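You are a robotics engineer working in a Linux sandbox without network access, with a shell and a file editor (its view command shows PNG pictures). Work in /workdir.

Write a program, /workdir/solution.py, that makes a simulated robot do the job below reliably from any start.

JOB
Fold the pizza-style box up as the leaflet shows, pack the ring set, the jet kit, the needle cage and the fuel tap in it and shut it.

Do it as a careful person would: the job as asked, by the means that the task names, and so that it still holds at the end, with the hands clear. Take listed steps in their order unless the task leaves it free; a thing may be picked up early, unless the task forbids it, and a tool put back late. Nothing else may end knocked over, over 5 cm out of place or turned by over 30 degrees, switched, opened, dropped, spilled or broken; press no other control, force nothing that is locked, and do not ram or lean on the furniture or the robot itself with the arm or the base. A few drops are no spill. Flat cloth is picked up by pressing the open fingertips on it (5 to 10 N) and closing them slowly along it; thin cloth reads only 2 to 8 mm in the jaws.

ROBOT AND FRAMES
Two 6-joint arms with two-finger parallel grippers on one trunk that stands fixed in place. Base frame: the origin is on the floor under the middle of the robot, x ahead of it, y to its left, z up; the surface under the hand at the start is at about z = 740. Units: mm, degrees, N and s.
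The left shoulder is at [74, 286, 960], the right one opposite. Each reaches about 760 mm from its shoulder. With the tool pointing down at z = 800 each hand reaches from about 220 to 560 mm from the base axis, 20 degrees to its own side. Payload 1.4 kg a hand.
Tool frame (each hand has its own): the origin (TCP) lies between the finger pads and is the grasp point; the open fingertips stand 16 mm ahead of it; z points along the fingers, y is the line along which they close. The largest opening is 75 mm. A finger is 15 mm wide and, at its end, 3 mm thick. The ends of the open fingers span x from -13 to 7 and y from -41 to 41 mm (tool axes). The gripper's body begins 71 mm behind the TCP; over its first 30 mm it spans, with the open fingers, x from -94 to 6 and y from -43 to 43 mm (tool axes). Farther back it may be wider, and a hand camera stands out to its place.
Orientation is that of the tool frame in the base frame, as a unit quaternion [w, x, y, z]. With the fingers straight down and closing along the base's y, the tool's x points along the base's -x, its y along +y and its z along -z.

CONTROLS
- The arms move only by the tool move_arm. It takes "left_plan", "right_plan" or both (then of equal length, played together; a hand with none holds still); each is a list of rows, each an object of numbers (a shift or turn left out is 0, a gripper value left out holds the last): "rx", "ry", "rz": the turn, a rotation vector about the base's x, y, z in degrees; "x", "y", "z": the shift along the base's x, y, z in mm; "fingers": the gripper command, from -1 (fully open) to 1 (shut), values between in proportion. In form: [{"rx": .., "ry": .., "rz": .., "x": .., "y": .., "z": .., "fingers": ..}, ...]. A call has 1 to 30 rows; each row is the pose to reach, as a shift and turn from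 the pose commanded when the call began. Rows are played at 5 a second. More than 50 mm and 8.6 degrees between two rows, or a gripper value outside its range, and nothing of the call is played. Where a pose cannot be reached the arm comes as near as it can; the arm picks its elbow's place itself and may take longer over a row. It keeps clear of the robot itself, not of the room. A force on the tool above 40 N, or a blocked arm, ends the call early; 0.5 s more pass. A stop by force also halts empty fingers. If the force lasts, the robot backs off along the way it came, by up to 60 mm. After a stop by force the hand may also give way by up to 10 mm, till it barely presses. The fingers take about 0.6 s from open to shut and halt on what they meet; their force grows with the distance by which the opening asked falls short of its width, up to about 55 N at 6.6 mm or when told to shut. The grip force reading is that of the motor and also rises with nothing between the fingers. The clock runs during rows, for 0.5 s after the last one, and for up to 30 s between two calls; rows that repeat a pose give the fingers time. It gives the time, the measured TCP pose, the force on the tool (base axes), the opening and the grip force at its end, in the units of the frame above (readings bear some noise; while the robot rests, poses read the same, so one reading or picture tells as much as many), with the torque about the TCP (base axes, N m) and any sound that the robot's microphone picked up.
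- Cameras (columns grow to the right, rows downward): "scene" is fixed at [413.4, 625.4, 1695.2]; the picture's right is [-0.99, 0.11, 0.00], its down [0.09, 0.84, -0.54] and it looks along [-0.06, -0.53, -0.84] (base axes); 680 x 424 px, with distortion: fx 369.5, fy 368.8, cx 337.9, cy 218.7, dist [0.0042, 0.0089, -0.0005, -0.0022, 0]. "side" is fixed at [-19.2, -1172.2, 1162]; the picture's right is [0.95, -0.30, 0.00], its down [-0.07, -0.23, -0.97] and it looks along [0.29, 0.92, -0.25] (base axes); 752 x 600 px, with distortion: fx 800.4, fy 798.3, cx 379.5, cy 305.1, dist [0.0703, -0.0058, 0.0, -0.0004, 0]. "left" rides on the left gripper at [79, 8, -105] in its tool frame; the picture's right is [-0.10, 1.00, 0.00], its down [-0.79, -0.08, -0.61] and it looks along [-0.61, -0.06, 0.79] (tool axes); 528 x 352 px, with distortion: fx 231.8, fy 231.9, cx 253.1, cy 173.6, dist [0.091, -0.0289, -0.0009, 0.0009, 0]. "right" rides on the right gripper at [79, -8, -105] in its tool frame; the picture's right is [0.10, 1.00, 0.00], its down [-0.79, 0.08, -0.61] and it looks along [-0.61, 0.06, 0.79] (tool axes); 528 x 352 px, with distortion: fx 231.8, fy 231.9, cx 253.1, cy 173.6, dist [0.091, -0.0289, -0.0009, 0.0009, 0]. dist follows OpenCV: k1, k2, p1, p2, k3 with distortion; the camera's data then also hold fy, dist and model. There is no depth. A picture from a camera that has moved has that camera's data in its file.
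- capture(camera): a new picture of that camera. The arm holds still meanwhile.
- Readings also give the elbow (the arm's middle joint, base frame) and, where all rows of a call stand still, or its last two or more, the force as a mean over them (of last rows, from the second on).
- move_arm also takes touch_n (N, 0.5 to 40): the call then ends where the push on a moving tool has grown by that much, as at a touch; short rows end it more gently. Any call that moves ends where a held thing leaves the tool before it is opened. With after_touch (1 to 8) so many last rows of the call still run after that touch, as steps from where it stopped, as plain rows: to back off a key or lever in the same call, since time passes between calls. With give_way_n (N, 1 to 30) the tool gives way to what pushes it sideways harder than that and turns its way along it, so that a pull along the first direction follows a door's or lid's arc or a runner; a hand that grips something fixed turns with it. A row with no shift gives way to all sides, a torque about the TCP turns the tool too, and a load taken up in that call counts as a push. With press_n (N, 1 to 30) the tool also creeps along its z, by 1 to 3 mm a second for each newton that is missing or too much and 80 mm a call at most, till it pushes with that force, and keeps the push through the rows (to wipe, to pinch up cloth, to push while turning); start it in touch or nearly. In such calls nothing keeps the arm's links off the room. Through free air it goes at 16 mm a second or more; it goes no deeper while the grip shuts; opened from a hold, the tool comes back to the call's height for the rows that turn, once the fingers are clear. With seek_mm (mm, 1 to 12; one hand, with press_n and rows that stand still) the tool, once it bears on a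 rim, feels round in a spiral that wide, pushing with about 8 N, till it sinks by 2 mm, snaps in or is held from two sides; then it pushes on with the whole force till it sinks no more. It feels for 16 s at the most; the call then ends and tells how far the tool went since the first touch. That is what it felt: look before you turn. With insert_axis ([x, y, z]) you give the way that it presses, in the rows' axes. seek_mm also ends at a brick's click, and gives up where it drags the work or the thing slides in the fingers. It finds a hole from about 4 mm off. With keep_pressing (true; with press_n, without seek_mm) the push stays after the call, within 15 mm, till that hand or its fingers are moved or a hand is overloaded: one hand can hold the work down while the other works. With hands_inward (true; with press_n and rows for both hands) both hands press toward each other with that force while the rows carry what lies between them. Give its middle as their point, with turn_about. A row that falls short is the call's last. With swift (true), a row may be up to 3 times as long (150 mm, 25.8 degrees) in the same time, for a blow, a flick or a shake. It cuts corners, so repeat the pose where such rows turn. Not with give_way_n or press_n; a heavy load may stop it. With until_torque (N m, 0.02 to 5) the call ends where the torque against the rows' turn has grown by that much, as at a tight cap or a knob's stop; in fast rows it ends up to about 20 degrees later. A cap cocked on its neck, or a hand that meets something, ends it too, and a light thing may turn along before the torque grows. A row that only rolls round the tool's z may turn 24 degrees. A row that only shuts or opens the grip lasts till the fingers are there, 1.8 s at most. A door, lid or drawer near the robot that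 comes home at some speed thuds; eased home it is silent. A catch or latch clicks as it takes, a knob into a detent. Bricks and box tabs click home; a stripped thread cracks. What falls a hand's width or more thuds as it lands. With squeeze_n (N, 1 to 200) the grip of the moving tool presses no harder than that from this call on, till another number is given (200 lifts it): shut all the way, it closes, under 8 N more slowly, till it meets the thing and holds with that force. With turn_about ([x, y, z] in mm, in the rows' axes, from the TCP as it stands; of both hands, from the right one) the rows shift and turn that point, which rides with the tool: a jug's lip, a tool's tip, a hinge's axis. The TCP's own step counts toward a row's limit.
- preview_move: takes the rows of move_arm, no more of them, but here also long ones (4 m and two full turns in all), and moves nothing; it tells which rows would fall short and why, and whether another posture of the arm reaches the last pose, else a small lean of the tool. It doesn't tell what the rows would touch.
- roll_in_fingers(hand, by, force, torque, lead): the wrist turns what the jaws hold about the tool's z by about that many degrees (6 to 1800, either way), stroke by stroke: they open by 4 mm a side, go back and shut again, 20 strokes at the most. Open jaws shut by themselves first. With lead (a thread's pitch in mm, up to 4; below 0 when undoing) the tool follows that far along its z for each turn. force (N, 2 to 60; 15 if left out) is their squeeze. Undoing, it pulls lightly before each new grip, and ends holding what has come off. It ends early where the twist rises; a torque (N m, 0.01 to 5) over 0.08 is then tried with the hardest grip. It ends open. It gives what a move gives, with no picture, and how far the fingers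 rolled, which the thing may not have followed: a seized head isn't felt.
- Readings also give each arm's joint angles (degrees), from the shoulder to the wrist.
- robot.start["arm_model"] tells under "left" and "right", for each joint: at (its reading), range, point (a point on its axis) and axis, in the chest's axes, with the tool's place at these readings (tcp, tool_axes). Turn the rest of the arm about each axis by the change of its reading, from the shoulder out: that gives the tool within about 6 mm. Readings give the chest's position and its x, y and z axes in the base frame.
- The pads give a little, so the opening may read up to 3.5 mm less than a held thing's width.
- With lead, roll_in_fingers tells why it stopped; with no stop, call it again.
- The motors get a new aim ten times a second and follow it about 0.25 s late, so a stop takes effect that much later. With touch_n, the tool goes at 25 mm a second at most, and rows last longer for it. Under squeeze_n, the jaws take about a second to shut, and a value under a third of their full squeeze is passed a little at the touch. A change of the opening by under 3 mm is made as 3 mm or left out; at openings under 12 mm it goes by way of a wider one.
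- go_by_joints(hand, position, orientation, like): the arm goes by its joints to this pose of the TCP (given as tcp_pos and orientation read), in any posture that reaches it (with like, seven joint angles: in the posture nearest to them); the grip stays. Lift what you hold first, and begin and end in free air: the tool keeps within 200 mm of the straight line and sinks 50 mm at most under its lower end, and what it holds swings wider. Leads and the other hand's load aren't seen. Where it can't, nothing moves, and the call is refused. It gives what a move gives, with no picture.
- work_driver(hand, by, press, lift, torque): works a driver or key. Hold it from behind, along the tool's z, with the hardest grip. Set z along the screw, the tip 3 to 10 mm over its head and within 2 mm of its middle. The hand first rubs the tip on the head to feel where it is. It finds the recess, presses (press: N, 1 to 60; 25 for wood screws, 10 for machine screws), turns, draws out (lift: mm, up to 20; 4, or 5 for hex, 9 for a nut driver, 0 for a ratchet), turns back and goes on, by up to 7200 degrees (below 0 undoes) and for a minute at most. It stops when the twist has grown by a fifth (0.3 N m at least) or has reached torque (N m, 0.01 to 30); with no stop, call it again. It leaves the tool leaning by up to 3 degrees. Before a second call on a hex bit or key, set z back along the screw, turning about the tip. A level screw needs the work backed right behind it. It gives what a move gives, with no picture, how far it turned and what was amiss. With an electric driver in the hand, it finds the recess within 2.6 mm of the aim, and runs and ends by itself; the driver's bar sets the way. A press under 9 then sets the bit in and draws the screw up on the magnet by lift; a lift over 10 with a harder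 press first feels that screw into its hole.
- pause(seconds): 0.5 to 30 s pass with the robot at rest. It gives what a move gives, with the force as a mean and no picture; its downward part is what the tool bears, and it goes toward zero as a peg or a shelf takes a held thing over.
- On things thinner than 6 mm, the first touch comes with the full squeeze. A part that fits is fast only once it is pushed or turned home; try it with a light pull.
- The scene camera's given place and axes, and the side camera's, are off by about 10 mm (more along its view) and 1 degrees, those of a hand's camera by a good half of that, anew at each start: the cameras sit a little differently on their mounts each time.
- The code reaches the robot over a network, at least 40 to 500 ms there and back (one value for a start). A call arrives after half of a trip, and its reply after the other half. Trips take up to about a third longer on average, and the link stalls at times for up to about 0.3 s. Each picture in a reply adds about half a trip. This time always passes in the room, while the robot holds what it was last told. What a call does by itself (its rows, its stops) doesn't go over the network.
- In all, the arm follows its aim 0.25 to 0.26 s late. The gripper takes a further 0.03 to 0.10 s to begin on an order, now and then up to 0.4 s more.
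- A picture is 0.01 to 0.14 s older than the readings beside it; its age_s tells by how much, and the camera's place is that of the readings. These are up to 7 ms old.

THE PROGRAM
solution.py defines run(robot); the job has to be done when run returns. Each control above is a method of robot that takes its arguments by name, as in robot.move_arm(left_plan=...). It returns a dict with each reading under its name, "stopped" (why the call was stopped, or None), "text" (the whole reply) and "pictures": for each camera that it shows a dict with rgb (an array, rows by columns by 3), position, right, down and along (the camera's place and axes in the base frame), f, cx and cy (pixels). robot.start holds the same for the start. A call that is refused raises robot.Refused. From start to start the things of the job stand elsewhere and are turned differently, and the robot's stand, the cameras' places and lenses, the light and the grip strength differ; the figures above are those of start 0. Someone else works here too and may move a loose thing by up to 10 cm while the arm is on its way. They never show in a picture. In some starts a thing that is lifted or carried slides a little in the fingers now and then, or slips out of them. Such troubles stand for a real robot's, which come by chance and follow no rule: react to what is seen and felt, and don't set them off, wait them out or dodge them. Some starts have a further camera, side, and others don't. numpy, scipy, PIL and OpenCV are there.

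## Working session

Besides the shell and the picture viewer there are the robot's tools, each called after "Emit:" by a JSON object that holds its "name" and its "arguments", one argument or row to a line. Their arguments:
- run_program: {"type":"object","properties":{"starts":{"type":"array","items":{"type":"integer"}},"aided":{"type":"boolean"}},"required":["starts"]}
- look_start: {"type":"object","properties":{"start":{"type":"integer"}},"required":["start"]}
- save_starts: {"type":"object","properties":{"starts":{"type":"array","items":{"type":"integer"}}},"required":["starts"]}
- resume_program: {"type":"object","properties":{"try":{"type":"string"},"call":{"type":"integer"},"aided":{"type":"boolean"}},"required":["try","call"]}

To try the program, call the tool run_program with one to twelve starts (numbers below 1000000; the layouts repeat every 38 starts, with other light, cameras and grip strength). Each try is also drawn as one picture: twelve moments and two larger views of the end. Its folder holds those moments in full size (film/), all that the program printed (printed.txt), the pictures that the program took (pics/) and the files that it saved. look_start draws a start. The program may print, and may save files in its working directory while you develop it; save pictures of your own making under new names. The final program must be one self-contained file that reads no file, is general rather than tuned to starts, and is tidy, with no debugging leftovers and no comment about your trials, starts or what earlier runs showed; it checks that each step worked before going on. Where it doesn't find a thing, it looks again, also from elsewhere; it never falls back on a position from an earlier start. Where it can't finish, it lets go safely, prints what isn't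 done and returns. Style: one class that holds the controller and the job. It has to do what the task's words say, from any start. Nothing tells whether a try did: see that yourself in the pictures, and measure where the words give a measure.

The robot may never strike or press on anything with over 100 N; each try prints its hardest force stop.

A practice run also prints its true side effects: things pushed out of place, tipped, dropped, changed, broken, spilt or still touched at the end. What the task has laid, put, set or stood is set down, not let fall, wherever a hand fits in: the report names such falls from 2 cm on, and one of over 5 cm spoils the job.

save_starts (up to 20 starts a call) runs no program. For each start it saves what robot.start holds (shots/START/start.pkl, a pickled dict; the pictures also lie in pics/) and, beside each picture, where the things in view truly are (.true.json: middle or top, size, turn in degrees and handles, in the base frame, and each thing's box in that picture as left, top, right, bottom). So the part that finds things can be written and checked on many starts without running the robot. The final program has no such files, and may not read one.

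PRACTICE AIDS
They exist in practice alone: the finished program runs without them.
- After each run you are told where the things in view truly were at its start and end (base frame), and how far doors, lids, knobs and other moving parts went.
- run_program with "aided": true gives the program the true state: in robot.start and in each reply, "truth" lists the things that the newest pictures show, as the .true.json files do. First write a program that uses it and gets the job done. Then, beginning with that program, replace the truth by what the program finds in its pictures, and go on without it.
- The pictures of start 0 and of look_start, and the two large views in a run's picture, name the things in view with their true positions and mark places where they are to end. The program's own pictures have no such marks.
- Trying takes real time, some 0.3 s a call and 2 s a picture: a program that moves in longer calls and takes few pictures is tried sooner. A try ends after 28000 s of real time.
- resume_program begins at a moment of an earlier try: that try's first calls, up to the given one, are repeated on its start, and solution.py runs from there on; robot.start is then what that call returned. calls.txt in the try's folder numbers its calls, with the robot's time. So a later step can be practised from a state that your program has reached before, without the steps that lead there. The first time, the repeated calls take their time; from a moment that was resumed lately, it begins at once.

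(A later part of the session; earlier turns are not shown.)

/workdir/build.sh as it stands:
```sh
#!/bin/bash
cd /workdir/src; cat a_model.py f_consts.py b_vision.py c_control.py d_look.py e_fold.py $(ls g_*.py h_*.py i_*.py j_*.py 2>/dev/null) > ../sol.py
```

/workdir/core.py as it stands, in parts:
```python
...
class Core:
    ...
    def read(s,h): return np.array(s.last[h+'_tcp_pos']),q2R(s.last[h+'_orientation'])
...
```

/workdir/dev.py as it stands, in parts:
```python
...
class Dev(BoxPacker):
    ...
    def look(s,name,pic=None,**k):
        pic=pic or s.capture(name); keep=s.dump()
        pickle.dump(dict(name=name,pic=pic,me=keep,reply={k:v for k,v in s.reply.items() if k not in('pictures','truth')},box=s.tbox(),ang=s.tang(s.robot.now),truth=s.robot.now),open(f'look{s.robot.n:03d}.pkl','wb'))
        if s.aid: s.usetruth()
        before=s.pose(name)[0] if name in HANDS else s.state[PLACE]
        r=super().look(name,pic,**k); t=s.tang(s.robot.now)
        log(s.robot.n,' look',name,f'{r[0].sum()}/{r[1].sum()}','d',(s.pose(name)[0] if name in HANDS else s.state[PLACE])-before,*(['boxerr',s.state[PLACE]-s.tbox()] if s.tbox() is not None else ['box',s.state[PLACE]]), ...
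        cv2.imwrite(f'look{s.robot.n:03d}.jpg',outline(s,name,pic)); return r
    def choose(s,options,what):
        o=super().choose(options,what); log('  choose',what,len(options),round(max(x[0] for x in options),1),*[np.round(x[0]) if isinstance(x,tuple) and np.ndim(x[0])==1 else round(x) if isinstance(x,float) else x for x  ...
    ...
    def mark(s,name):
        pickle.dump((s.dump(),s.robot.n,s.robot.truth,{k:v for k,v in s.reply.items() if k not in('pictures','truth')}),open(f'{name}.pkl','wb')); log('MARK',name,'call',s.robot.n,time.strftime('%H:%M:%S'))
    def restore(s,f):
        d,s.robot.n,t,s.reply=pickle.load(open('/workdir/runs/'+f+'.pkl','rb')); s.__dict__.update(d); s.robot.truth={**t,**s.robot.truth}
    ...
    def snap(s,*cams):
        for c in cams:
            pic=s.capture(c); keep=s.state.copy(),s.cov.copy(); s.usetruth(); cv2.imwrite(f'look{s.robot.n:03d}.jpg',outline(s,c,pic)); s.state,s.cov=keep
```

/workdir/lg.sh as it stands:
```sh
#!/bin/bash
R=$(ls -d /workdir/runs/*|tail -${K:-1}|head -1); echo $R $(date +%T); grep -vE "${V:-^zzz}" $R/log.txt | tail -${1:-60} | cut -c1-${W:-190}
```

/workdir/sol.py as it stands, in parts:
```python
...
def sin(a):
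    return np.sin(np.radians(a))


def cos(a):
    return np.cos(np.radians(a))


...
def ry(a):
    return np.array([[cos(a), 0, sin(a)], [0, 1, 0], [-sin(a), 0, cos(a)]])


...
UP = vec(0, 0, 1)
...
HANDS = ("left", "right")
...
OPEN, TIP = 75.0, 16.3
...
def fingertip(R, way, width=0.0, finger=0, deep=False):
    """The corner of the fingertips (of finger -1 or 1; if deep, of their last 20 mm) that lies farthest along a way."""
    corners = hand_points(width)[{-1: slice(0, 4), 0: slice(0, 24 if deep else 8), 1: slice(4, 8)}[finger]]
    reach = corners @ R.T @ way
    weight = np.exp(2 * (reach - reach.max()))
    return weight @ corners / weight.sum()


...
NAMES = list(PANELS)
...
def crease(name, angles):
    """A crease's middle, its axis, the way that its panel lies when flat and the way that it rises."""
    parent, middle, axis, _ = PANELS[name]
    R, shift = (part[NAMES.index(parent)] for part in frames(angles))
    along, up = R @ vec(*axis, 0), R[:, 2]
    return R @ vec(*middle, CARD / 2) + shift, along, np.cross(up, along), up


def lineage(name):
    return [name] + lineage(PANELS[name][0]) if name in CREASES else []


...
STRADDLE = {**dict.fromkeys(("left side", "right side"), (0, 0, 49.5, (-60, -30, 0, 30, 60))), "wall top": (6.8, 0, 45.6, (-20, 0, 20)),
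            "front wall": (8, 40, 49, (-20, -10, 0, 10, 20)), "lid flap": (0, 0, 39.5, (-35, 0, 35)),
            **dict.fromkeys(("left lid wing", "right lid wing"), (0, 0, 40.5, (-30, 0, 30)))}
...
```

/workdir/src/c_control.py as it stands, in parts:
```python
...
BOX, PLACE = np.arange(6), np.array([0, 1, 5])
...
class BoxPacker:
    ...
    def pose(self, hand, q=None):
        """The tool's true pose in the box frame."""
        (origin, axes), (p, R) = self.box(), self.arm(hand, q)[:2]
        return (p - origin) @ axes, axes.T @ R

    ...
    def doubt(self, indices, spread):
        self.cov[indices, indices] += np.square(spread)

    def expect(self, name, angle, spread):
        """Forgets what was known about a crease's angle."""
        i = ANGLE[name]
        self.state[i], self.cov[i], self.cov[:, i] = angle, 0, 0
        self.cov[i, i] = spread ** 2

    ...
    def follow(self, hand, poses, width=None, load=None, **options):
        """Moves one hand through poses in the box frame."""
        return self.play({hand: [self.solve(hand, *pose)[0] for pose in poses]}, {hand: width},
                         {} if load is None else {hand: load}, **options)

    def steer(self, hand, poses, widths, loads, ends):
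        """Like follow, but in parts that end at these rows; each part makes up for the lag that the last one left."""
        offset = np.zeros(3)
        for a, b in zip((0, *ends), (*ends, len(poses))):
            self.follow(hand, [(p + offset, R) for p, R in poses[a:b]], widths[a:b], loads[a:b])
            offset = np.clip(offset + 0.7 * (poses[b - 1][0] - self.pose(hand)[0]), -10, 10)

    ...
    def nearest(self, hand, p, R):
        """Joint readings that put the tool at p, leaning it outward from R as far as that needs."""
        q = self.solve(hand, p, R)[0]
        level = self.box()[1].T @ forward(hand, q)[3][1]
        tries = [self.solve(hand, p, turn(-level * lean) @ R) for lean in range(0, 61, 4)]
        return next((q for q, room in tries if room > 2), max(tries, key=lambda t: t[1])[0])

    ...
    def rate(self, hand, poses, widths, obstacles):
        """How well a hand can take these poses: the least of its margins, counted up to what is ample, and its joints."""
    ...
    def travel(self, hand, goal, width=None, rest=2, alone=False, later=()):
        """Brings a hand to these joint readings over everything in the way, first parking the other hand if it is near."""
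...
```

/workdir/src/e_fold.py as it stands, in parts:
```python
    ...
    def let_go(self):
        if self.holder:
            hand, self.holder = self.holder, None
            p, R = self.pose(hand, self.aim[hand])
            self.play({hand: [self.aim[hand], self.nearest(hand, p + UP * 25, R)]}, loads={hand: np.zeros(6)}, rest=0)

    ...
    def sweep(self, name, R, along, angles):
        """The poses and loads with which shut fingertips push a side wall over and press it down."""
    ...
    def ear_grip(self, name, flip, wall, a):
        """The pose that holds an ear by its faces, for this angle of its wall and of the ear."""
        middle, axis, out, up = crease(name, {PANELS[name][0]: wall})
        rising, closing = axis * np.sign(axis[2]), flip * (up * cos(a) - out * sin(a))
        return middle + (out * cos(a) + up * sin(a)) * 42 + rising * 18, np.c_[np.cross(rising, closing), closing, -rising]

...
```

```bash
cd /workdir && cat src/e_fold.py
```

```text
    # ------------------------------------------------------------ folding

    def choose(self, options, what):
        """The best of (score, option) pairs."""
        if not options:
            raise Unfinished(what)
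        return max(options, key=lambda pair: pair[0])[1]

    def leanings(self, hand, p, leans=(0, 15, 30), rolls=range(-105, 106, 30), swings=(0,)):
        """Tool axes for a hand at p: leaning out along the arm, swung across it and rolled, each with a small cost."""
        origin, axes = self.box()
        arm = origin + axes @ p - vec(60, 300 * SIDE[hand], 0)
        for lean, swing, roll in product(leans, swings, rolls):
            yield (axes.T @ rz(atan(arm[1], arm[0])) @ ry(-lean) @ rx(swing) @ rz(roll) @ DOWN,
                   (abs(lean) + abs(swing)) / 30 + abs(roll) / 100)

    def holds(self, hand, spots, obstacles):
        """The ways in which a hand can press the blank down: score, spot, pose, and balls where it is and where it is sent."""
        found = []
        for spot in spots:
            for R, cost in self.leanings(hand, spot, (0, 15, 30), swings=(-15, 0, 15)):
                tip = fingertip(R, -UP)
                score, path = self.rate(hand, [(spot - R @ tip, R)], 0, obstacles)
                if score > 2:
                    sunk = path[0] + self.give(hand, path[0], np.r_[-UP * HOLD, tip])
                    centres, radii = (np.concatenate(part) for part in zip(balls(hand, path[0]), balls(hand, sunk)))
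                    if (box_distance(centres, *CROSSBAR) - radii).min() > 15:
                        found.append((score / 2 - cost, spot, (spot - R @ tip, R), centres, radii))
        if self.holder == hand:
            p, R = self.pose(hand, self.aim[hand])
            sunk = self.aim[hand] + self.give(hand, self.aim[hand], self.load[hand])
            spot = p + R @ self.load[hand][3:]
            if min(np.linalg.norm(spot - s) for s in spots) < 20 and self.rate(hand, [(p, R)], 0, obstacles)[0] > 2:
                found.append((8, spot, None, *(np.concatenate(part) for part in zip(balls(hand, self.aim[hand]), balls(hand, sunk)))))
        return found

    def team(self, options, spots, obstacles, what):
        """Picks a stroke from (score, hand, joint path, lines of push, plan) and sets the other hand to hold the blank for it."""
        pairs = []
        for hand in HANDS:
            strokes = sorted((o for o in options if o[1] == hand), key=lambda o: -o[0])[:60]
            holds = self.holds(OTHER[hand], spots, obstacles) if strokes else []
            if not holds:
                continue
            scores, places, _, centres, radii = (np.array(part, float) if i != 2 else part for i, part in enumerate(zip(*holds)))
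            for score, _, path, pushes, plan in strokes:
                own, size = (np.concatenate(part) for part in zip(*(balls(hand, q) for q in path)))
                gap = (cdist(centres.reshape(-1, 3), own) - size - radii.reshape(-1, 1)).reshape(len(holds), -1).min(1)
                twist = np.max([abs(np.cross(at - places, force)[:, 2]) for at, force in pushes], 0)
                total = np.where(gap > 30, score + scores + np.minimum(gap, 60) / 3 - (twist / 200) ** 2, -np.inf)
                if np.isfinite(total.max()):
                    pairs.append((total.max(), (hand, holds[total.argmax()][2], plan, gap[total.argmax()], twist[total.argmax()])))
        hand, pose, plan, *_ = self.choose(pairs, what)
        if pose is not None:
            self.let_go()
            (p, R), tip = pose, fingertip(pose[1], -UP)
            self.travel(OTHER[hand], self.nearest(OTHER[hand], p + UP * 16, R), 0, rest=0)
            poses, loads = self.landing(pose, tip, HOLD, 16)
            self.follow(OTHER[hand], poses, load=loads, rest=0)
            self.holder = OTHER[hand]
        return hand, plan

    def landing(self, pose, at, force, height):
        """Poses and loads that set the tool down gently from a height and then press with a force."""
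        heights, forces = np.arange(height - 6, 0, -5), [*np.arange(0, min(force, 4), 1.3), *np.arange(4, force, 4), force]
        return ([(pose[0] + UP * z, pose[1]) for z in heights] + [pose] * len(forces),
                [np.r_[-UP * f, at] for f in [0] * len(heights) + forces])

    def let_go(self):
        if self.holder:
            hand, self.holder = self.holder, None
            p, R = self.pose(hand, self.aim[hand])
            self.play({hand: [self.aim[hand], self.nearest(hand, p + UP * 25, R)]}, loads={hand: np.zeros(6)}, rest=0)

    def spots(self, name):
        """Where a fingertip may hold the blank while this panel is folded."""
        rows = [-55, -20, 20, 55] + [115, 170, 230] * bool(self.angles()["back wall"] < 10 and name != "front wall")
        return [vec(x, y, CARD) for x in (-45, 0, 45) for y in rows]

    def sweep(self, name, R, along, angles):
        """The poses and loads with which shut fingertips push a side wall over and press it down."""
        (middle, axis, out, up), poses, loads = crease(name, self.angles()), [], []
        for a in angles:
            radial, push = out * cos(a) + up * sin(a), up * cos(a) - out * sin(a)
            corner = fingertip(R, push - up)
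            poses.append((middle + axis * along + radial * 40 - push * (CARD / 2 + 3 * (a < 120)) - R @ corner, R))
            way = unit(push - up * np.interp(a, (100, 150), (0, 2)))
            loads.append(np.r_[way * np.interp(a, (70, 128, 140, 165), (0, 3.5, 8, 22)), corner])
        return poses, loads

    def flatten(self, name, goal=88, goes=3):
        """Presses a raised side wall down onto the floor, so that it springs back upright."""
        for _ in range(goes):
            start = self.angles()[name]
            picks, options = (start - 25, 90, 130, 168), []
            obstacles = [self.obstacles({name: max(a, start)}, [name]) for a in picks]
            for hand, along in product(HANDS, (-55, -25, 0, 25, 55)):
                for R, cost in self.leanings(hand, crease(name, {})[0], (0, 12, 24), swings=(-12, 0, 12)):
                    poses, loads = self.sweep(name, R, along, picks)
                    score, path = self.rate(hand, poses, 0, obstacles)
                    if score > 0:
                        path.append(path[-1] + self.give(hand, path[-1], loads[-1]))
                        away = min(abs(path[0] - self.aim[hand]).max(), 60)
                        options.append((score - 2 * cost - abs(along) / 40 - away / 20, hand, path, [(poses[2][0], loads[2][:3])], (R, along)))
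            hand, (R, along) = self.team(options, self.spots(name), obstacles[:1] + obstacles[-1:], f"reach the {name} with both hands")
            self.note(hand, along, R.round(2).T)
            self.travel(hand, self.nearest(hand, self.sweep(name, R, along, picks)[0][0][0] + UP * 30, R), 0)
            self.look(hand)
            start = self.angles()[name]
            poses, loads = self.sweep(name, R, along, [*np.linspace(start - 25, 128, 7), *range(134, 171, 5)])
            self.follow(hand, [(poses[0][0] + UP * z, R) for z in (28, 14, 0)] + poses, load=[np.zeros(6)] * 3 + loads, rest=2)
            poses, loads = self.sweep(name, R, along, (160, 145, 130, 112, 94, 76, 66))
            self.follow(hand, poses + [(poses[-1][0] + UP * z, R) for z in (25, 55)], load=[load / 2 for load in loads[:4]] + [np.zeros(6)], free=True)
            self.doubt(PLACE, (3, 3, 1.5))
            self.expect(name, goal, 10)
            self.look(hand)
            if self.angles()[name] > goal - 2:
                return
        raise Unfinished(f"crease the {name}")

    def ear_grip(self, name, flip, wall, a):
        """The pose that holds an ear by its faces, for this angle of its wall and of the ear."""
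        middle, axis, out, up = crease(name, {PANELS[name][0]: wall})
        rising, closing = axis * np.sign(axis[2]), flip * (up * cos(a) - out * sin(a))
        return middle + (out * cos(a) + up * sin(a)) * 42 + rising * 18, np.c_[np.cross(rising, closing), closing, -rising]

    def turn_ear(self, name, goes=3):
        """Grips an ear, turns it in well past its place, and brings it back to stand square."""
        wall = PANELS[name][0]
        for _ in range(goes):
            lean, start = self.angles()[wall], self.angles()[name]
            picks, options = np.linspace(start, 160, 7), []
            obstacles = [self.obstacles({name: a, wall: 90}, [name, wall]) for a in picks]
            for hand, flip in product(HANDS, (-1, 1)):
                score, path = self.rate(hand, [self.ear_grip(name, flip, 88, a) for a in picks], 3, obstacles)
                if score > 0 and abs(np.diff(path, axis=0)).max() < 60:
                    options.append((score - min(abs(path[0] - self.aim[hand]).max(), 60) / 20, hand, path, [(np.zeros(3), np.zeros(3))], flip))
            hand, flip = self.team(options, self.spots(name), obstacles[-1:], f"reach the {name} with both hands")
            p, R = self.ear_grip(name, flip, lean, start)
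            self.travel(hand, self.nearest(hand, p + UP * 32, R), 30)
            self.look(hand)
            lean, start = self.angles()[wall], self.angles()[name]
            p, R = self.ear_grip(name, flip, lean, start)
            self.follow(hand, [(p - R[:, 2] * z, R) for z in (24, 12, 0, 0, 0, 0)], [30] * 4 + [0])
            angles = [*np.arange(start, 155, 8), 160, 160, *range(152, 85, -8), 86]
            walls = np.interp(range(len(angles)), (0, 3, len(angles) - 4, len(angles) - 1), (lean, 87, 87, 92))
            self.follow(hand, [self.ear_grip(name, flip, *pair) for pair in zip(walls, angles)])
            p, R = self.pose(hand)
            self.follow(hand, [(p + UP * z, R) for z in (0, 0, 15, 35, 55)], 20, free=True)
            self.doubt(PLACE, (3, 3, 1))
            self.expect(name, 86, 10)
            self.expect(wall, 88, 5)
            self.look(hand)
            if abs(self.angles()[name] - 86) < 8:
                return
        raise Unfinished(f"turn in the {name}")

    def drag(self, shift):
        """Slides the flat blank by a fingertip; the shift is in the base frame."""
        self.let_go()
        step, obstacles = self.box()[1].T @ vec(*shift, 0), [self.obstacles()]
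        options = []
        for hand, spot in product(HANDS, self.spots("floor")):
            for R, cost in self.leanings(hand, spot):
                p = spot - R @ fingertip(R, -UP)
                score, path = self.rate(hand, [(p, R), (p + step, R)], 0, obstacles)
                if score > 2:
                    options.append((score - cost - np.linalg.norm(spot[:2] - (0, 40)) / 30 - abs(path[0] - self.aim[hand]).max() / 30, (hand, (p, R), path)))
        hand, (p, R), path = self.choose(options, "slide the blank")
        self.travel(hand, self.nearest(hand, p + UP * 16, R), 0, rest=0, later=path)
        tip, way = fingertip(R, -UP), self.line((p, R), (p + step, R), 15)
        poses, loads = self.landing((p, R), tip, 8, 16)
        loads += [np.r_[unit(step) * 5 - UP * 8, tip]] * (len(way) + 1) + [np.r_[-UP * 4, tip], np.zeros(6)]
        self.follow(hand, poses + way + [way[-1]] * 3 + [(p + step + UP * z, R) for z in (25, 60)], load=loads, free=True)
        self.state[:2] += shift
        self.doubt(PLACE, (8, 8, 3))
        self.look(hand)

    def straddle(self, name, flip, lean, along, start, end, tilt):
        """The poses, openings and angles by which one finger folds a panel while the other stands on the card inside its crease."""
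        middle, axis, out, up = crease(name, self.angles())
        strip, ahead, length, _ = STRADDLE[name]

        def edge(a, reach=length):
            b = 0.6 * a + ahead
            return vec(strip * cos(b) + reach * cos(a) + 1.5 * sin(a), strip * sin(b) + reach * sin(a) - 1.5 * cos(a) - 1.5)

        inner, first = min(52, OPEN - 5.5 - edge(start)[0]), -2.4 if edge(start)[1] < 8 else 0
        steps, inner = [(first, OPEN, inner, start)], inner - 3
        overlap, reach = min(22, (edge(start) + (inner, 0)) @ (-sin(first), cos(first))), None
        for a in np.linspace(start, end, 2 + int((end - start) / (6 if first else 8))):
            at = edge(a, reach or length) + (inner, 0)
            phi = atan(at[1], at[0])
            if a > tilt + 92 and start < 50:
                break
            if reach is None:
                phi = min(phi - np.degrees(np.arcsin(min(1, overlap / np.linalg.norm(at)))), first + a - start) if a < 90 else tilt
                if phi > tilt + 2 and start < 32:
                    break
                phi = min(phi, tilt, first + a - start)
                if a > phi + 90:
                    reach = length - at @ (-sin(phi), cos(phi)) / sin(a - phi)
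                    at = edge(a, reach) + (inner, 0)
            steps.append((phi, at @ (cos(phi), sin(phi)), inner, a))
        poses = []
        for phi, width, inner, _ in steps:
            closing, pointing = -flip * (out * cos(phi) + up * sin(phi)), out * sin(phi) - up * cos(phi)
            R = np.c_[np.cross(closing, pointing), closing, pointing] @ ry(lean)
            tip = fingertip(R, -up, width, flip) * (1, 0, 1) + (0, flip * width / 2, 0)
            poses.append((middle + axis * along - out * inner + up * (CARD / 2 + 3 * max(0, sin(phi))) - R @ tip, R))
        return poses, [step[1] for step in steps], [step[-1] for step in steps]

    def fold_flat(self, name, goal, goes=8):
        """Folds a panel that hangs on a flat one, in as many goes as it takes till it stays at the goal angle."""
        shares = {name: 0.6, "inner wall": 0.4} if name == "wall top" else {name: 1}
        end, moved = (goal + 9 * len(shares)) / 0.6, [n for n in NAMES if name in lineage(n)]
        for go in range(goes + 1):
            start = sum(self.angles()[n] for n in shares)
            if start > goal - 4:
                return
            if go == goes:
                raise Unfinished(f"fold the {name}")
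            options, obstacles = [], {}
            for hand, flip, lean, along in product(HANDS, (-1, 1), (-20, -10, 0, 10, 20, 35), STRADDLE[name][3]):
                for tilt in (40, 33, 26):
                    poses, widths, angles = self.straddle(name, flip, lean, along, start, end, tilt)
                    picks = 0, len(poses) // 2, -1
                    for a in (angles[i] for i in picks if angles[i] not in obstacles):
                        obstacles[a] = self.obstacles({n: a * share for n, share in shares.items()}, moved)
                    score, path = self.rate(hand, [poses[i] for i in picks], [widths[i] for i in picks], [obstacles[angles[i]] for i in picks])
                    if score > 0:
                        away = abs(path[0] - self.aim[hand]).max()
                        options.append((min(score, 8) + tilt / 3 - abs(lean) / 6 - abs(along) / 100 - min(away, 40) / 10, (hand, flip, lean, along, tilt)))
                        break
            hand, flip, lean, along, tilt = self.choose(options, f"reach the {name}")
            self.let_go()
            poses, _, _ = self.straddle(name, flip, lean, along, start, end, tilt)
            p, R = poses[0]
            if np.linalg.norm(self.pose(hand)[0] - p - UP * 20) > 55 or start < 12 or np.linalg.norm(turn_of(self.pose(hand)[1] @ R.T)) > 8:
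                self.travel(hand, self.nearest(hand, p + UP * 16, R), OPEN, later=[self.solve(hand, *poses[-1])[0]])
                self.look(hand)
            start = sum(self.angles()[n] for n in shares)
            poses, widths, angles = self.straddle(name, flip, lean, along, start, end, tilt)
            tip, flat = fingertip(R, -UP) * (1, 0, 1), start < 12
            down, loads = self.lead_in(hand, *self.landing(poses[0], tip + (0, flip * (10 if flat else 30), 0), 16, 16))
            press = [np.r_[-UP * PRESS, tip + (0, flip * w / 2, 0)] for w in widths[1:]]
            if start < 50:
                self.follow(hand, down + [poses[1]] * 2, [OPEN] * len(down) + [widths[1] - 2], loads, rest=0)
                first = [np.r_[-UP * PRESS, tip + (0, flip * y, 0)] for y in ((12, 20) if flat else (30, 30))]
                self.follow(hand, [poses[1]] * 2 + poses[2:], 0, first + press[1:], rest=0, squeeze_n=16)
            else:
                self.follow(hand, down + poses[1:2] + poses[1:], [OPEN] * len(down) + [w - 2 for w in widths[1:2] * 2 + widths[1:]],
                            loads + press[:1] + press, rest=2)
            (p, R), width = self.pose(hand), self.width(hand)
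            opening = np.linspace(width, OPEN, 2 + int((OPEN - width) / 15))
            back = [(p + R @ (0, flip * (width - w) / 2, 0), R) for w in (*opening[1:], OPEN)]
            press = [np.r_[-UP * 10, tip + (0, flip * w / 2, 0)] for w in (*opening[1:], OPEN)]
            rest = max(start, 0.6 * angles[-1] - 9 * len(shares))
            p, R = self.straddle(name, flip, lean, along, rest, max(end, rest + 10), tilt)[0][0]
            lifted = back[-1][0] + UP * 20, back[-1][1]
            self.follow(hand, back + [lifted] + self.line(lifted, (p + UP * (16 + 40 * sin(rest)), R), 40), opening + 3,
                        press + [np.zeros(6)], free=True, squeeze_n=200)
            self.doubt(PLACE, (5, 5, 1.5))
            for n, share in shares.items():
                self.expect(n, rest * share, 12)
            self.look(hand)

    def lead_in(self, hand, poses, loads):
        """Puts the way from where the hand is before these poses and loads."""
        here, (p, R) = self.pose(hand, self.aim[hand]), poses[0]
        if here[0][2] - p[2] < 12:
            return poses, loads
        lead = [(vec(*p[:2], here[0][2] - 5), R)]
        lead += self.line(lead[0], (p + UP * 6, R), 16)
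        return lead + poses, [np.zeros(6)] * len(lead) + loads
```

```bash
cd /workdir && cat src/g_front.py dev.py solution.py
```

```text
    def fork(self, flip, lean, along, s, z, tilt, width):
        """The pose whose leading fingertip stands s before the front wall's crease and z over it, with the other finger behind it."""
        middle, axis, out, up = crease("front wall", {})
        closing, pointing = flip * (up * sin(tilt) - out * cos(tilt)), -out * sin(tilt) - up * cos(tilt)
        R = np.c_[np.cross(closing, pointing), closing, pointing] @ ry(lean)
        tip = fingertip(R, pointing) * (1, 0, 1) + (0, flip * width / 2, 0)
        return (middle + axis * along + out * s + up * z - R @ tip, R), tip

    def rolling(self, wall, roll, tilt, gap, force, reach=26):
        """The fork's place, tilt, opening and push for these angles of the front wall and of what hangs on it."""
        top, way = wall + min(0.72 * roll, 90), wall + roll
        push = vec(-sin(way), cos(way))
        tip = 49 * vec(cos(wall), sin(wall)) + 6.8 * vec(cos(top), sin(top)) + reach * vec(cos(way), sin(way)) - push * CARD / 2
        behind = vec(cos(tilt), -sin(tilt))
        tip += behind * np.interp(way - tilt, (100, 150), (3, 0)) * 1
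        width = 0 if gap is None else (gap + CARD / 2 - tip @ (sin(wall), -cos(wall))) / (behind @ (sin(wall), -cos(wall)))
        return (*tip, tilt, np.clip(width, 0, 50), *(push * force if way < 180 else (0, -force)), wall, roll)

    def roll_front(self, k=0):
        """Scoops the front flaps up, lays them over the ears and pinches them till their tabs click."""
        bent = self.angles()["wall top"] + self.angles()["inner wall"]
        edge = 49 + 55 * cos(bent)
        steps = [(edge + 12, 5.5, 48, 0, 0, 0, 0, bent), (edge, 5.5, 48, 0, 0, 0, 0, bent), (edge - 12, 6.5, 48, 0, -1, 0, 0, bent)]
        steps += [self.rolling(*step) for step in (
            (2, 28, 48, None, 1.2, 28), (12, 30, 48, None, 1.3, 30), (24, 32, 48, None, 1.4, 33), (36, 36, 47, None, 1.5, 35), (48, 41, 46, 12, 1.6, 37),
            (59, 47, 44, 12, 1.7, 37), (68, 54, 42, 10, 1.8, 37), (75, 63, 40, 8, 2, 37), (80, 74, 36, 7, 2.5, 36), (84, 84, 32, 5, 3, 35), (86, 95, 28, 3, 5, 33),
            (87, 108, 22, 1, 6, 30), (88, 122, 15, 0, 7, 28), (89, 140, 8, 0, 7, 26), (90, 160, 0, -1, 7, 26), (90, 180, 0, -2, 7, 26))]
        touched = ["front wall", "wall top", "inner wall", "left front ear", "right front ear"]
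        picks = [steps[i] for i in (0, 2, 7, 13, -1)]
        obstacles = [self.obstacles({"front wall": wall, "wall top": top / 2, "inner wall": top / 2}, touched) for *_, wall, top in picks]
        options = []
        for hand, flip, lean, along in product(HANDS, (-1, 1), (-30, -15, 0, 15, 30), (-10, 0, 10)):
            poses = [self.fork(flip, lean, along, *step[:4])[0] for step in picks]
            score, path = self.rate(hand, poses, [step[3] for step in picks], obstacles)
            if score > 0:
                options.append((score - abs(lean) / 5 - abs(along) / 10, hand, path, [(poses[2][0], vec(0, 4, 0))], (flip, lean, along)))
        hand, grip = self.team(options, self.spots("floor"), obstacles[-1:], "reach the front wall with both hands")
        self.note(hand, grip)
        poses, tips = zip(*(self.fork(*grip, *step[:4]) for step in steps))
        loads = [np.r_[0, -step[4], step[5], tip] for step, tip in zip(steps, tips)]
        widths = [step[3] for step in steps]
        p, R = poses[0]
        self.travel(hand, self.nearest(hand, p + UP * 20, R), 0)
        self.look(hand)
        self.steer(hand, poses, widths, loads, (3, 6, 8, 10, 11, 12, 13, 14, 15, 16, 17))
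        self.follow(hand, [poses[-1]] * 3, 0)
        self.snap(hand)
        p, R = poses[-1]
        self.follow(hand, [(p + UP * z, R) for z in (0, 0, 20, 50, 70)], 30, np.zeros(6), free=True)
        self.snap(hand)
from sol import *
import sol,pickle,time,json
np.set_printoptions(precision=1,suppress=True,linewidth=200)
SH={'left side':'LS','right side':'RS','left front ear':'LFE','right front ear':'RFE','left back ear':'LBE','right back ear':'RBE','front wall':'FW','wall top':'WT','inner wall':'IW','back wall':'BW','lid':'LID','left lid wing':'LW','right lid wing':'RW','lid flap':'FL'}
def log(*a):
    with open('log.txt','a') as f: print(' '.join(' '.join(map(str,a)).split()).replace('[ ','['),file=f)
class Spy:
    def __init__(s,r): s.r=r; s.n=0; s.start=r.start; s.Refused=r.Refused; s.truth={}; s.take(r.start)
    def take(s,rep):
        s.now={t['name']:t for t in rep.get('truth',[])}; s.truth.update(s.now); return rep
    def __getattr__(s,k):
        def f(**kw):
            s.n+=1; return s.take(getattr(s.r,k)(**kw))
        return f
def outline(s,name,pic,sc=2):
    im=cv2.resize(pic['rgb'],None,fx=sc,fy=sc,interpolation=cv2.INTER_CUBIC); R,c,_=s.camera(name,pic); A,S=s.panels()
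    for P,Rp,t in zip(OUTLINES,A,S):
        Q=np.vstack([np.linspace(a,b,max(2,int(np.linalg.norm(a-b)/2))) for a,b in zip(P,np.roll(P,-1,0))])
        X=np.c_[Q,np.full(len(Q),3.*(((c-t)@Rp)[2]>1.5))]@Rp.T+t; vis=cast(A,S,c,X)[1]>.985
        for u in project(pic,X[vis&(((X-c)@R)[:,2]>20)],R,c).clip(-999,2000): cv2.circle(im,tuple(int(v) for v in ((u+.5)*sc-.5)*16),8,(255,0,0),-1,cv2.LINE_AA,4)
    return im[...,::-1]
class Dev(BoxPacker):
    aid=True
    def __init__(s,robot):
        super().__init__(Spy(robot)); s.old={}; log('start',time.strftime('%H:%M:%S'))
    def tang(s,t=None):
        t=s.robot.truth if t is None else t; return {k:t['pizza-style box '+k]['now'] for k in SH if 'pizza-style box '+k in t}
    def tbox(s):
        b=s.robot.truth.get('pizza-style box'); return b and vec(*b['centre'][:2],b['yaw'])
    def usetruth(s):
        s.state[PLACE]=s.tbox(); s.cov[PLACE]=0; s.cov[:,PLACE]=0; s.cov[PLACE,PLACE]=.5
        for k,v in s.tang(s.robot.now).items(): s.expect(k,v,.5)
    def status(s):
        b=s.robot.truth.get('pizza-style box'); t=s.tang(); ch={k:v for k,v in t.items() if abs(v-s.old.get(k,0))>1.4}; s.old.update(ch)
        return (f"| {b['centre'][0]:.0f} {b['centre'][1]:.0f} {b['yaw']:.0f} {'t%d'%b['tilt'] if b['tilt'] else ''} " if b else '')+' '.join(f'{SH[k]}={v:.0f}' for k,v in ch.items())
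    def play(s,paths,*a,**k):
        import inspect
        tag=next((f.function for f in inspect.stack(0)[1:] if f.function not in('follow','go','play','steer')),'')
        ok=super().play(paths,*a,**k); L=s.reply; msg=f"{s.robot.n} {L['t']:.0f}s {tag}"; B=s.box()[1]
        for h in paths:
            p,R=s.pose(h); g,G=s.pose(h,s.aim[h]); msg+=f" {h[0]}:{p.round()} e{p-g} a{turn_of(R@G.T).round()} F{(vec(*L[h+'_force'])@B).round()} w{L[h+'_width']:.0f}/{L[h+'_finger_force']:.0f}".replace('. ',' ').replace('.]',']').replace('-0 ','0 ').replace('-0]','0]')
        extra=[l[:170] for l in L['text'].split('\n') if not l.startswith(('t:','left_','right_','chest','left joints allow','right joints allow','stops so far'))]
        log(msg,s.status(),extra or ''); return ok
    chunk=30; cap={}
    def note(s,*a): a[0]!='top' and log('  ',*a)
    def look(s,name,pic=None,**k):
        pic=pic or s.capture(name); keep=s.dump()
        pickle.dump(dict(name=name,pic=pic,me=keep,reply={k:v for k,v in s.reply.items() if k not in('pictures','truth')},box=s.tbox(),ang=s.tang(s.robot.now),truth=s.robot.now),open(f'look{s.robot.n:03d}.pkl','wb'))
        if s.aid: s.usetruth()
        before=s.pose(name)[0] if name in HANDS else s.state[PLACE]
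        r=super().look(name,pic,**k); t=s.tang(s.robot.now)
        log(s.robot.n,' look',name,f'{r[0].sum()}/{r[1].sum()}','d',(s.pose(name)[0] if name in HANDS else s.state[PLACE])-before,*(['boxerr',s.state[PLACE]-s.tbox()] if s.tbox() is not None else ['box',s.state[PLACE]]),*[f'{SH[k]}={s.angles()[k]:.0f}({v:.0f})' for k,v in t.items() if abs(v-s.angles()[k])>2.5],s.status())
        cv2.imwrite(f'look{s.robot.n:03d}.jpg',outline(s,name,pic)); return r
    def choose(s,options,what):
        o=super().choose(options,what); log('  choose',what,len(options),round(max(x[0] for x in options),1),*[np.round(x[0]) if isinstance(x,tuple) and np.ndim(x[0])==1 else round(x) if isinstance(x,float) else x for x in o if isinstance(x,(str,float,int)) or isinstance(x,tuple) and np.ndim(x[0])==1]); return o
    def team(s,options,*a):
        log('  strokes',[sum(o[1]==h for o in options) for h in HANDS]); return super().team(options,*a)
    def dump(s):
        import copy; return copy.deepcopy({k:v for k,v in s.__dict__.items() if k not in('robot','reply')})
    def mark(s,name):
        pickle.dump((s.dump(),s.robot.n,s.robot.truth,{k:v for k,v in s.reply.items() if k not in('pictures','truth')}),open(f'{name}.pkl','wb')); log('MARK',name,'call',s.robot.n,time.strftime('%H:%M:%S'))
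    def restore(s,f):
        d,s.robot.n,t,s.reply=pickle.load(open('/workdir/runs/'+f+'.pkl','rb')); s.__dict__.update(d); s.robot.truth={**t,**s.robot.truth}
    def first(s):
        s.usetruth()
        for h in HANDS:
            p=vec(-10,30*SIDE[h],115); R=next(s.leanings(h,p,(15,),(0,)))[0]
            s.travel(h,s.nearest(h,p,R)); log('cal',s.calibrate(h),s.mount[h][1])
    def relook(s,f):
        d=pickle.load(open('/workdir/runs/'+f+'.pkl','rb')); s.__dict__.update(d['me']); s.reply=d['reply']; s.robot.n=int(f[-3:]); s.robot.truth={**d['truth'],**s.robot.truth}; s.robot.now=d['truth']; s.look(d['name'],d['pic'])
    def snap(s,*cams):
        for c in cams:
            pic=s.capture(c); keep=s.state.copy(),s.cov.copy(); s.usetruth(); cv2.imwrite(f'look{s.robot.n:03d}.jpg',outline(s,c,pic)); s.state,s.cov=keep
import sys; sys.path.insert(0,'/workdir')
from dev import *
def run(robot):
    s=Dev(robot); s.restore('033_start7/top')
    s.roll_front(); s.mark('front')
```

```bash
cd /workdir && ls runs | tail -12 && K=1 ./lg.sh 40 && ls runs/036_start7 runs/036_start7/film
```

```text
027_start3
027_start7
028_start3
028_start7
029_start7
030_start7
031_start7
032_start7
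033_start7
034_start7
035_start7
036_start7
/workdir/runs/036_start7 09:08:31
start 09:06:22
strokes [0, 9]
choose reach the front wall with both hands 9 37.8 right [1. 115. 19.] 74 3
105 317s travel l:[1 114 36] e[-0.1 -0.4 0.7] a[-1 0 0] F[-4 4 1] w0/39 | 404 -13 11 RS=76
106 320s team l:[-3 117 17] e[-3.8 2.2 -1.9] a[0 0 0] F[3 0 18] w0/40 | 404 -13 11
right (1, 0, 0)
107 323s travel r:[-5 -220 33] e[-5.3 -3.5 -4.4] a[0 1 0] F[-2 3 3] w0/42 | 404 -13 11
108 look right 100/202 d [1.6 1. 3. ] boxerr [0. -0. -0.5] | 404 -13 11
109 326s roll_front r:[-5 -191 15] e[-5.4 1.4 -3.5] a[0 1 0] F[7 -4 -4] w0/43 | 404 -13 11 WT=15 IW=8
110 327s roll_front r:[0 -175 61] e[-4.4 0.7 -2.6] a[0 1 0] F[8 -7 -3] w0/43 | 404 -13 11 t3 LS=76 FW=13 WT=25 IW=12 BW=3
111 329s roll_front r:[2 -156 77] e[-2.9 -0.3 -3.3] a[0 1 0] F[7 -6 -3] w37/0 | 404 -13 11 t3 FW=42 WT=29 IW=14
112 330s roll_front r:[1 -117 81] e[-2.8 2.2 -2.7] a[0 0 0] F[9 -3 -1] w45/0 | 404 -13 11 FW=74 BW=-0
113 331s roll_front r:[1 -105 78] e[-2.3 2.6 -0.2] a[1 1 0] F[7 -3 -1] w49/0 | 404 -13 11 LFE=89 FW=85
114 332s roll_front r:[2 -95 72] e[-1.7 2.7 1.5] a[1 0 0] F[6 -2 2] w49/0 | 404 -13 11 LFE=101 RFE=103 FW=93 WT=31
115 334s roll_front r:[1 -88 65] e[-1.4 2.6 2.8] a[2 1 0] F[3 -3 5] w49/0 | 404 -13 11 LFE=109 RFE=110 FW=94 WT=42 IW=20
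116 335s roll_front r:[1 -86 62] e[-0.9 1.7 7 ] a[2 1 0] F[-8 -3 10] w49/2 | 404 -13 11 LS=78 LFE=113 RFE=114 WT=48 IW=23
117 336s roll_front r:[1 -81 62] e[-0.5 3.5 14.5] a[4 1 0] F[-2 -5 17] w40/2 | 404 -13 11 LS=80 LFE=115 RFE=116 WT=53 IW=25
118 337s roll_front r:[1 -78 63] e[-0.2 7.3 23.7] a[6 1 -1] F[-2 -5 20] w34/2 | 404 -13 11 WT=54 IW=27
119 338s roll_front r:[2 -78 65] e[0.5 11 29.1] a[5 0 -1] F[-7 -5 21] w28/5 | 404 -13 11 LS=82 FW=93 WT=53 IW=32
120 340s roll_front r:[2 -81 71] e[-0.2 1.2 0.5] a[0 0 0] F[2 0 4] w14/0 | 405 -13 11 RS=82 LFE=114 RFE=114 WT=58 IW=21 ['stopped in row 2 (right hand): the force on the tool passed its limi
121 342s roll_front r:[2 -77 72] e[1.7 10.4 31.5] a[4 -1 0] F[-9 -4 15] w0/41 | 405 -13 11 LFE=103 RFE=102 WT=51
123 344s roll_front r:[3 -89 107] e[2.5 -1.7 -3.6] a[1 0 0] F[0 -2 -3] w30/0 | 405 -7 11 LS=79 LFE=86 RFE=92 FW=76 WT=32 IW=15
MARK front call 124 09:07:13
runs/036_start7:
calls.txt
film
film.png
front.pkl
log.txt
look108.jpg
look108.pkl
look122.jpg
look124.jpg
pics
printed.txt
solution.py

runs/036_start7/film:
00_313s.png
01_313s.png
02_313s.png
03_330s.png
04_330s.png
05_330s.png
06_330s.png
07_330s.png
08_330s.png
09_345s.png
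10_345s.png
11_345s.png
```

View /workdir/start0/pics/000_scene.png

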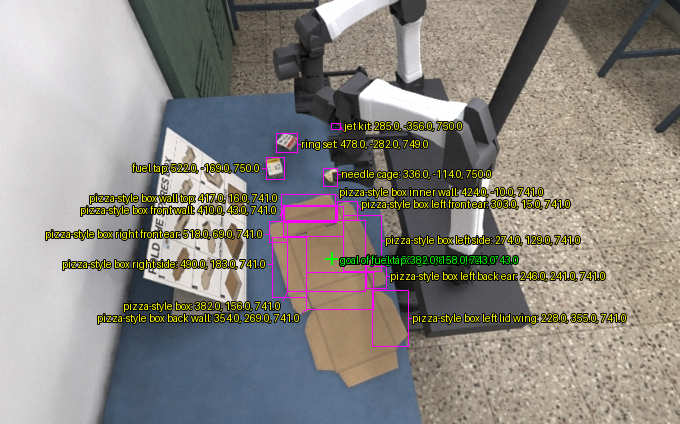

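```bash
cd /workdir
python3 - <<'E'
import re
s=open('src/e_fold.py').read()
a=s.index('    def sweep(self'); b=s.index('    def ear_grip(')
new='''    def edge_grip(self, name, flip, lean, along, a, tilt, depth=12):
        """The pose that holds a wall standing at this angle by its faces, with the tool tilted inward over its crease."""
        middle, axis, out, up = crease(name, self.angles())
        pointing = out * sin(tilt) - up * cos(tilt)
        closing = flip * np.cross(axis, pointing)
        R = np.c_[np.cross(closing, pointing), closing, pointing] @ ry(lean)
        tip = fingertip(R, pointing) * (1, 0, 1)
        return middle + axis * along + (out * cos(a) + up * sin(a)) * (STRADDLE[name][2] - depth) - R @ tip, R

    def iron(self, name, goal=88, force=20, squeeze=10, goes=1):
        """Grips a raised wall lightly and presses it down toward the floor, so that it springs back upright."""
        for _ in range(goes):
            start, options = self.angles()[name], []
            picks = start, 125, 162
            obstacles = [self.obstacles({name: a}, [n for n in NAMES if name in lineage(n)]) for a in picks]
            for hand, flip, lean, along in product(HANDS, (-1, 1), (-20, -10, 0, 10, 20), STRADDLE[name][3]):
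                for tilt in (42, 35, 28):
                    poses = [self.edge_grip(name, flip, lean, along, a, np.clip(a - 90, -10, tilt)) for a in picks]
                    score, path = self.rate(hand, poses, (30, 3, 10), obstacles)
                    if score > 0:
                        away = abs(path[0] - self.aim[hand]).max()
                        options.append((min(score, 8) + tilt / 3 - abs(lean) / 4 - abs(along) / 50 - min(away, 40) / 10, (hand, flip, lean, along, tilt)))
                        break
            hand, *grip, tilt = self.choose(options, f"reach the {name}")
            self.let_go()
            p, R = self.edge_grip(name, *grip, start, max(start - 90, -10))
            self.travel(hand, self.nearest(hand, p + UP * 35, R), 34)
            self.look(hand)
            start = self.angles()[name]
            p, R = self.edge_grip(name, *grip, start, max(start - 90, -10))
            self.steer(hand, [(p - R[:, 2] * z, R) for z in (24, 12, 0, 0)], [34] * 4, [np.zeros(6)] * 4, (3,))
            self.follow(hand, [self.pose(hand, self.aim[hand])] * 4, 0, squeeze_n=squeeze)
            angles = [*np.arange(start + 7, 160, 7), 163, 163]
            poses = [self.edge_grip(name, *grip, a, np.clip(a - 87, -10, tilt)) for a in angles]
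            loads = [np.r_[-UP * np.interp(a, (70, 115, 130, 160), (1, 4, 8, force)), 0, 0, TIP] for a in angles]
            for i in range(0, len(angles), 2):
                self.follow(hand, poses[i:i + 2], load=loads[i:i + 2])
            self.snap(hand)
            angles = np.arange(152, 87, -8)
            loads = [np.r_[-UP * np.interp(a, (90, 130, 160), (1, 4, force / 2)), 0, 0, TIP] for a in angles]
            self.follow(hand, [self.edge_grip(name, *grip, a, min(a - 90, tilt)) for a in angles], load=loads)
            p, R = self.pose(hand)
            self.follow(hand, [(p + UP * z, R) for z in (0, 0, 15, 35, 55)], 34, np.zeros(6), free=True, squeeze_n=200)
            self.doubt(PLACE, (6, 6, 2))
            self.expect(name, goal, 10)
            self.look(hand)

'''
open('src/e_fold.py','w').write(s[:a]+new+s[b:])
E
./build.sh; cat > solution.py <<'E'
import sys; sys.path.insert(0,'/workdir')
from dev import *
def run(robot):
    s=Dev(robot); s.restore('034_start7/dragged')
    s.iron('right side'); s.iron('left side'); s.mark('ironed')
E
cat sim.py; python3 sim.py 7 2>&1 | tail -5
```

```text
"""kinematic stand-in for the robot: checks that the planning code runs"""
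from dev import *
class Fake:
    class Refused(Exception): pass
    def __init__(s,n):
        s.start=pickle.load(open(f'/workdir/shots/{n}/start.pkl','rb')); s.start['truth']=json.load(open(f'/workdir/shots/{n}/pics/000_scene.true.json'))['things']; s.t=0
class Dry(Dev):
    def play(s,paths,widths={},loads={},rest=1,**k):
        import inspect
        tag=next((f.function for f in inspect.stack(0)[1:] if f.function not in('follow','go','play')),'')
        s.reply=dict(s.reply); s.robot.r.t+=.8+.2*(rest+max(map(len,paths.values())))
        for h,P in paths.items():
            p,R=forward(h,P[-1])[:2]; s.aim[h]=P[-1]; s.reply[h+'_tcp_pos']=p; s.reply[h+'_orientation']=np.roll(Rotation.from_matrix(R).as_quat(),1)
            if widths.get(h) is not None: s.reply[h+'_width']=min(75,np.ravel(widths[h])[-1])
            if h in loads: s.load[h]=np.atleast_2d(loads[h])[-1]
            m=min(inverse(h,*forward(h,q)[:2])[1] for q in P); g=min(gap_between(balls(h,q),balls(OTHER[h],s.aim[OTHER[h]])) for q in P)
            log(f'{s.robot.r.t:.0f}',tag,h,len(P),s.pose(h)[0].round(),P[-1].round(),'room',round(m),'gap',round(g),'clr',round(min(s.clearance(h,q,s.width(h),s.obstacles()) for q in P)))
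        return True
    def look(s,*a,**k): return np.ones(15)*50,np.ones(15)*50
    def calibrate(s,h): return True
    def snap(s,*a): pass
    def mark(s,n): log('MARK',n)
if __name__=='__main__':
    import sys,os,dev; os.chdir('/tmp'); open('log.txt','w')
    import solution; solution.Dev=Dry; t=time.time()
    try: solution.run(Fake(int(sys.argv[1])))
    finally: print(open('log.txt').read(),time.time()-t)
47 iron right 1 [-44. -29. 26.] [39. 63. 63. 75. 73. -62.] room 13 gap 318 clr 25
50 iron right 9 [-89. -29. 55.] [50. 29. 112. 34. 89. -48.] room 13 gap 307 clr 3
52 iron right 5 [-90. -28. 109.] [50. 23. 107. 45. 89. -48.] room 37 gap 299 clr 6
MARK ironed
 0.8020949363708496
```

Emit:
{"name": "resume_program", "arguments": {
  "try": "034_start7",
  "call": 54,
  "aided": true
}}

```text
start 7: the program ran to its end; ended at 226 s after 33 calls; force stops 0; side effects: none; picture: runs/037_start7/film.png
truly, at the start (base frame, mm): pizza-style box middle [380.0, 66.0, 741.0], turned 10.0 degrees; ring set middle [274.0, -379.0, 749.0], turned 7.0 degrees; pizza-style box inside top [379.0, 67.0, 743.0], turned 10.0 degrees; jet kit middle [302.0, -273.0, 750.0], turned 102.0 degrees; needle cage middle [389.0, -245.0, 750.0], turned -100.0 degrees; fuel tap middle [463.0, -367.0, 750.0], turned -101.0 degrees; pizza-style box left side middle [270.0, 47.0, 741.0], turned to 0.0 degrees (shut 90.0, open 0.0); pizza-style box left front ear middle [289.0, -69.0, 741.0], turned to -0.0 degrees (shut 90.0, open 0.0); pizza-style box front wall middle [399.0, -49.0, 741.0], turned to -0.0 degrees (shut 90.0, open 0.0); pizza-style box wall top middle [403.0, -77.0, 741.0], turned to -0.0 degrees (shut 90.0, open 0.0); pizza-style box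 inner wall middle [408.0, -104.0, 741.0], turned to 0.0 degrees (shut 90.0, open 0.0); pizza-style box left back ear middle [251.0, 161.0, 741.0], turned to 0.0 degrees (shut 90.0, open 0.0); pizza-style box back wall middle [360.0, 180.0, 741.0], turned to -0.0 degrees (shut 90.0, open 0.0); pizza-style box right side middle [489.0, 84.0, 741.0], turned to 0.0 degrees (shut 90.0, open 0.0); pizza-style box right front ear middle [508.0, -32.0, 741.0], turned to -0.0 degrees (shut 90.0, open 0.0); pizza-style box right back ear middle [470.0, 198.0, 741.0], turned to 0.0 degrees (shut 90.0, open 0.0)
truly, at the end (base frame, mm): pizza-style box middle [370.0, -37.0, 742.0], turned 8.0 degrees; ring set middle [274.0, -379.0, 749.0], turned 7.0 degrees; pizza-style box inside top [369.0, -36.0, 743.0], turned 8.0 degrees; jet kit middle [299.0, -274.0, 750.0], turned 106.0 degrees; needle cage middle [386.0, -259.0, 750.0], turned -76.0 degrees; fuel tap middle [463.0, -367.0, 750.0], turned -101.0 degrees; pizza-style box left side middle [281.0, -50.0, 766.0], turned to 83.5 degrees (shut 90.0, open 0.0); pizza-style box left front ear middle [296.0, -167.0, 766.0], turned to -4.7 degrees (shut 90.0, open 0.0); pizza-style box left back ear middle [262.0, 64.0, 766.0], turned to -5.0 degrees (shut 90.0, open 0.0); pizza-style box front wall middle [387.0, -152.0, 742.0], turned to 0.1 degrees (shut 90.0, open 0.0); pizza-style box back wall middle [352.0, 78.0, 742.0], turned to -0.2 degrees (shut 90.0, open 0.0); pizza-style box wall top middle [391.0, -180.0, 742.0], turned to -0.0 degrees (shut 90.0, open 0.0); pizza-style box right side middle [459.0, -24.0, 766.0], turned to 79.7 degrees (shut 90.0, open 0.0); pizza-style box inner wall middle [395.0, -207.0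, 742.0], turned to -0.1 degrees (shut 90.0, open 0.0); pizza-style box lid flap middle [320.0, 293.0, 742.0], turned to 0.0 degrees (shut 90.0, open 0.0); pizza-style box right front ear middle [478.0, -140.0, 765.0], turned to -3.2 degrees (shut 90.0, open 0.0)
truly, parts that move: pizza-style box left side turns from 90 (shut) to 0 (open) degrees: 0 at the start, 0 to 143.9 on the way, 83.5 at the end; pizza-style box left front ear turns from 90 (shut) to 0 (open) degrees: -0 at the start, -15.7 to -0 on the way, -4.7 at the end; pizza-style box front wall turns from 90 (shut) to 0 (open) degrees: -0 at the start, -0 to 0.8 on the way, 0.1 at the end; pizza-style box wall top turns from 90 (shut) to 0 (open) degrees: -0 at the start, -0 to -0 on the way, -0 at the end; pizza-style box inner wall turns from 90 (shut) to 0 (open) degrees: 0 at the start, -0.1 to 0 on the way, -0.1 at the end; pizza-style box left back ear turns from 90 (shut) to 0 (open) degrees: 0 at the start, -16 to 0 on the way, -5 at the end; pizza-style box back wall turns from 90 (shut) to 0 (open) degrees: -0 at the start, -0.2 to 0.2 on the way, -0.2 at the end; pizza-style box right side turns from 90 (shut) to 0 (open) degrees: 0 at the start, 0 to 136.9 on the way, 79.7 at the end
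```

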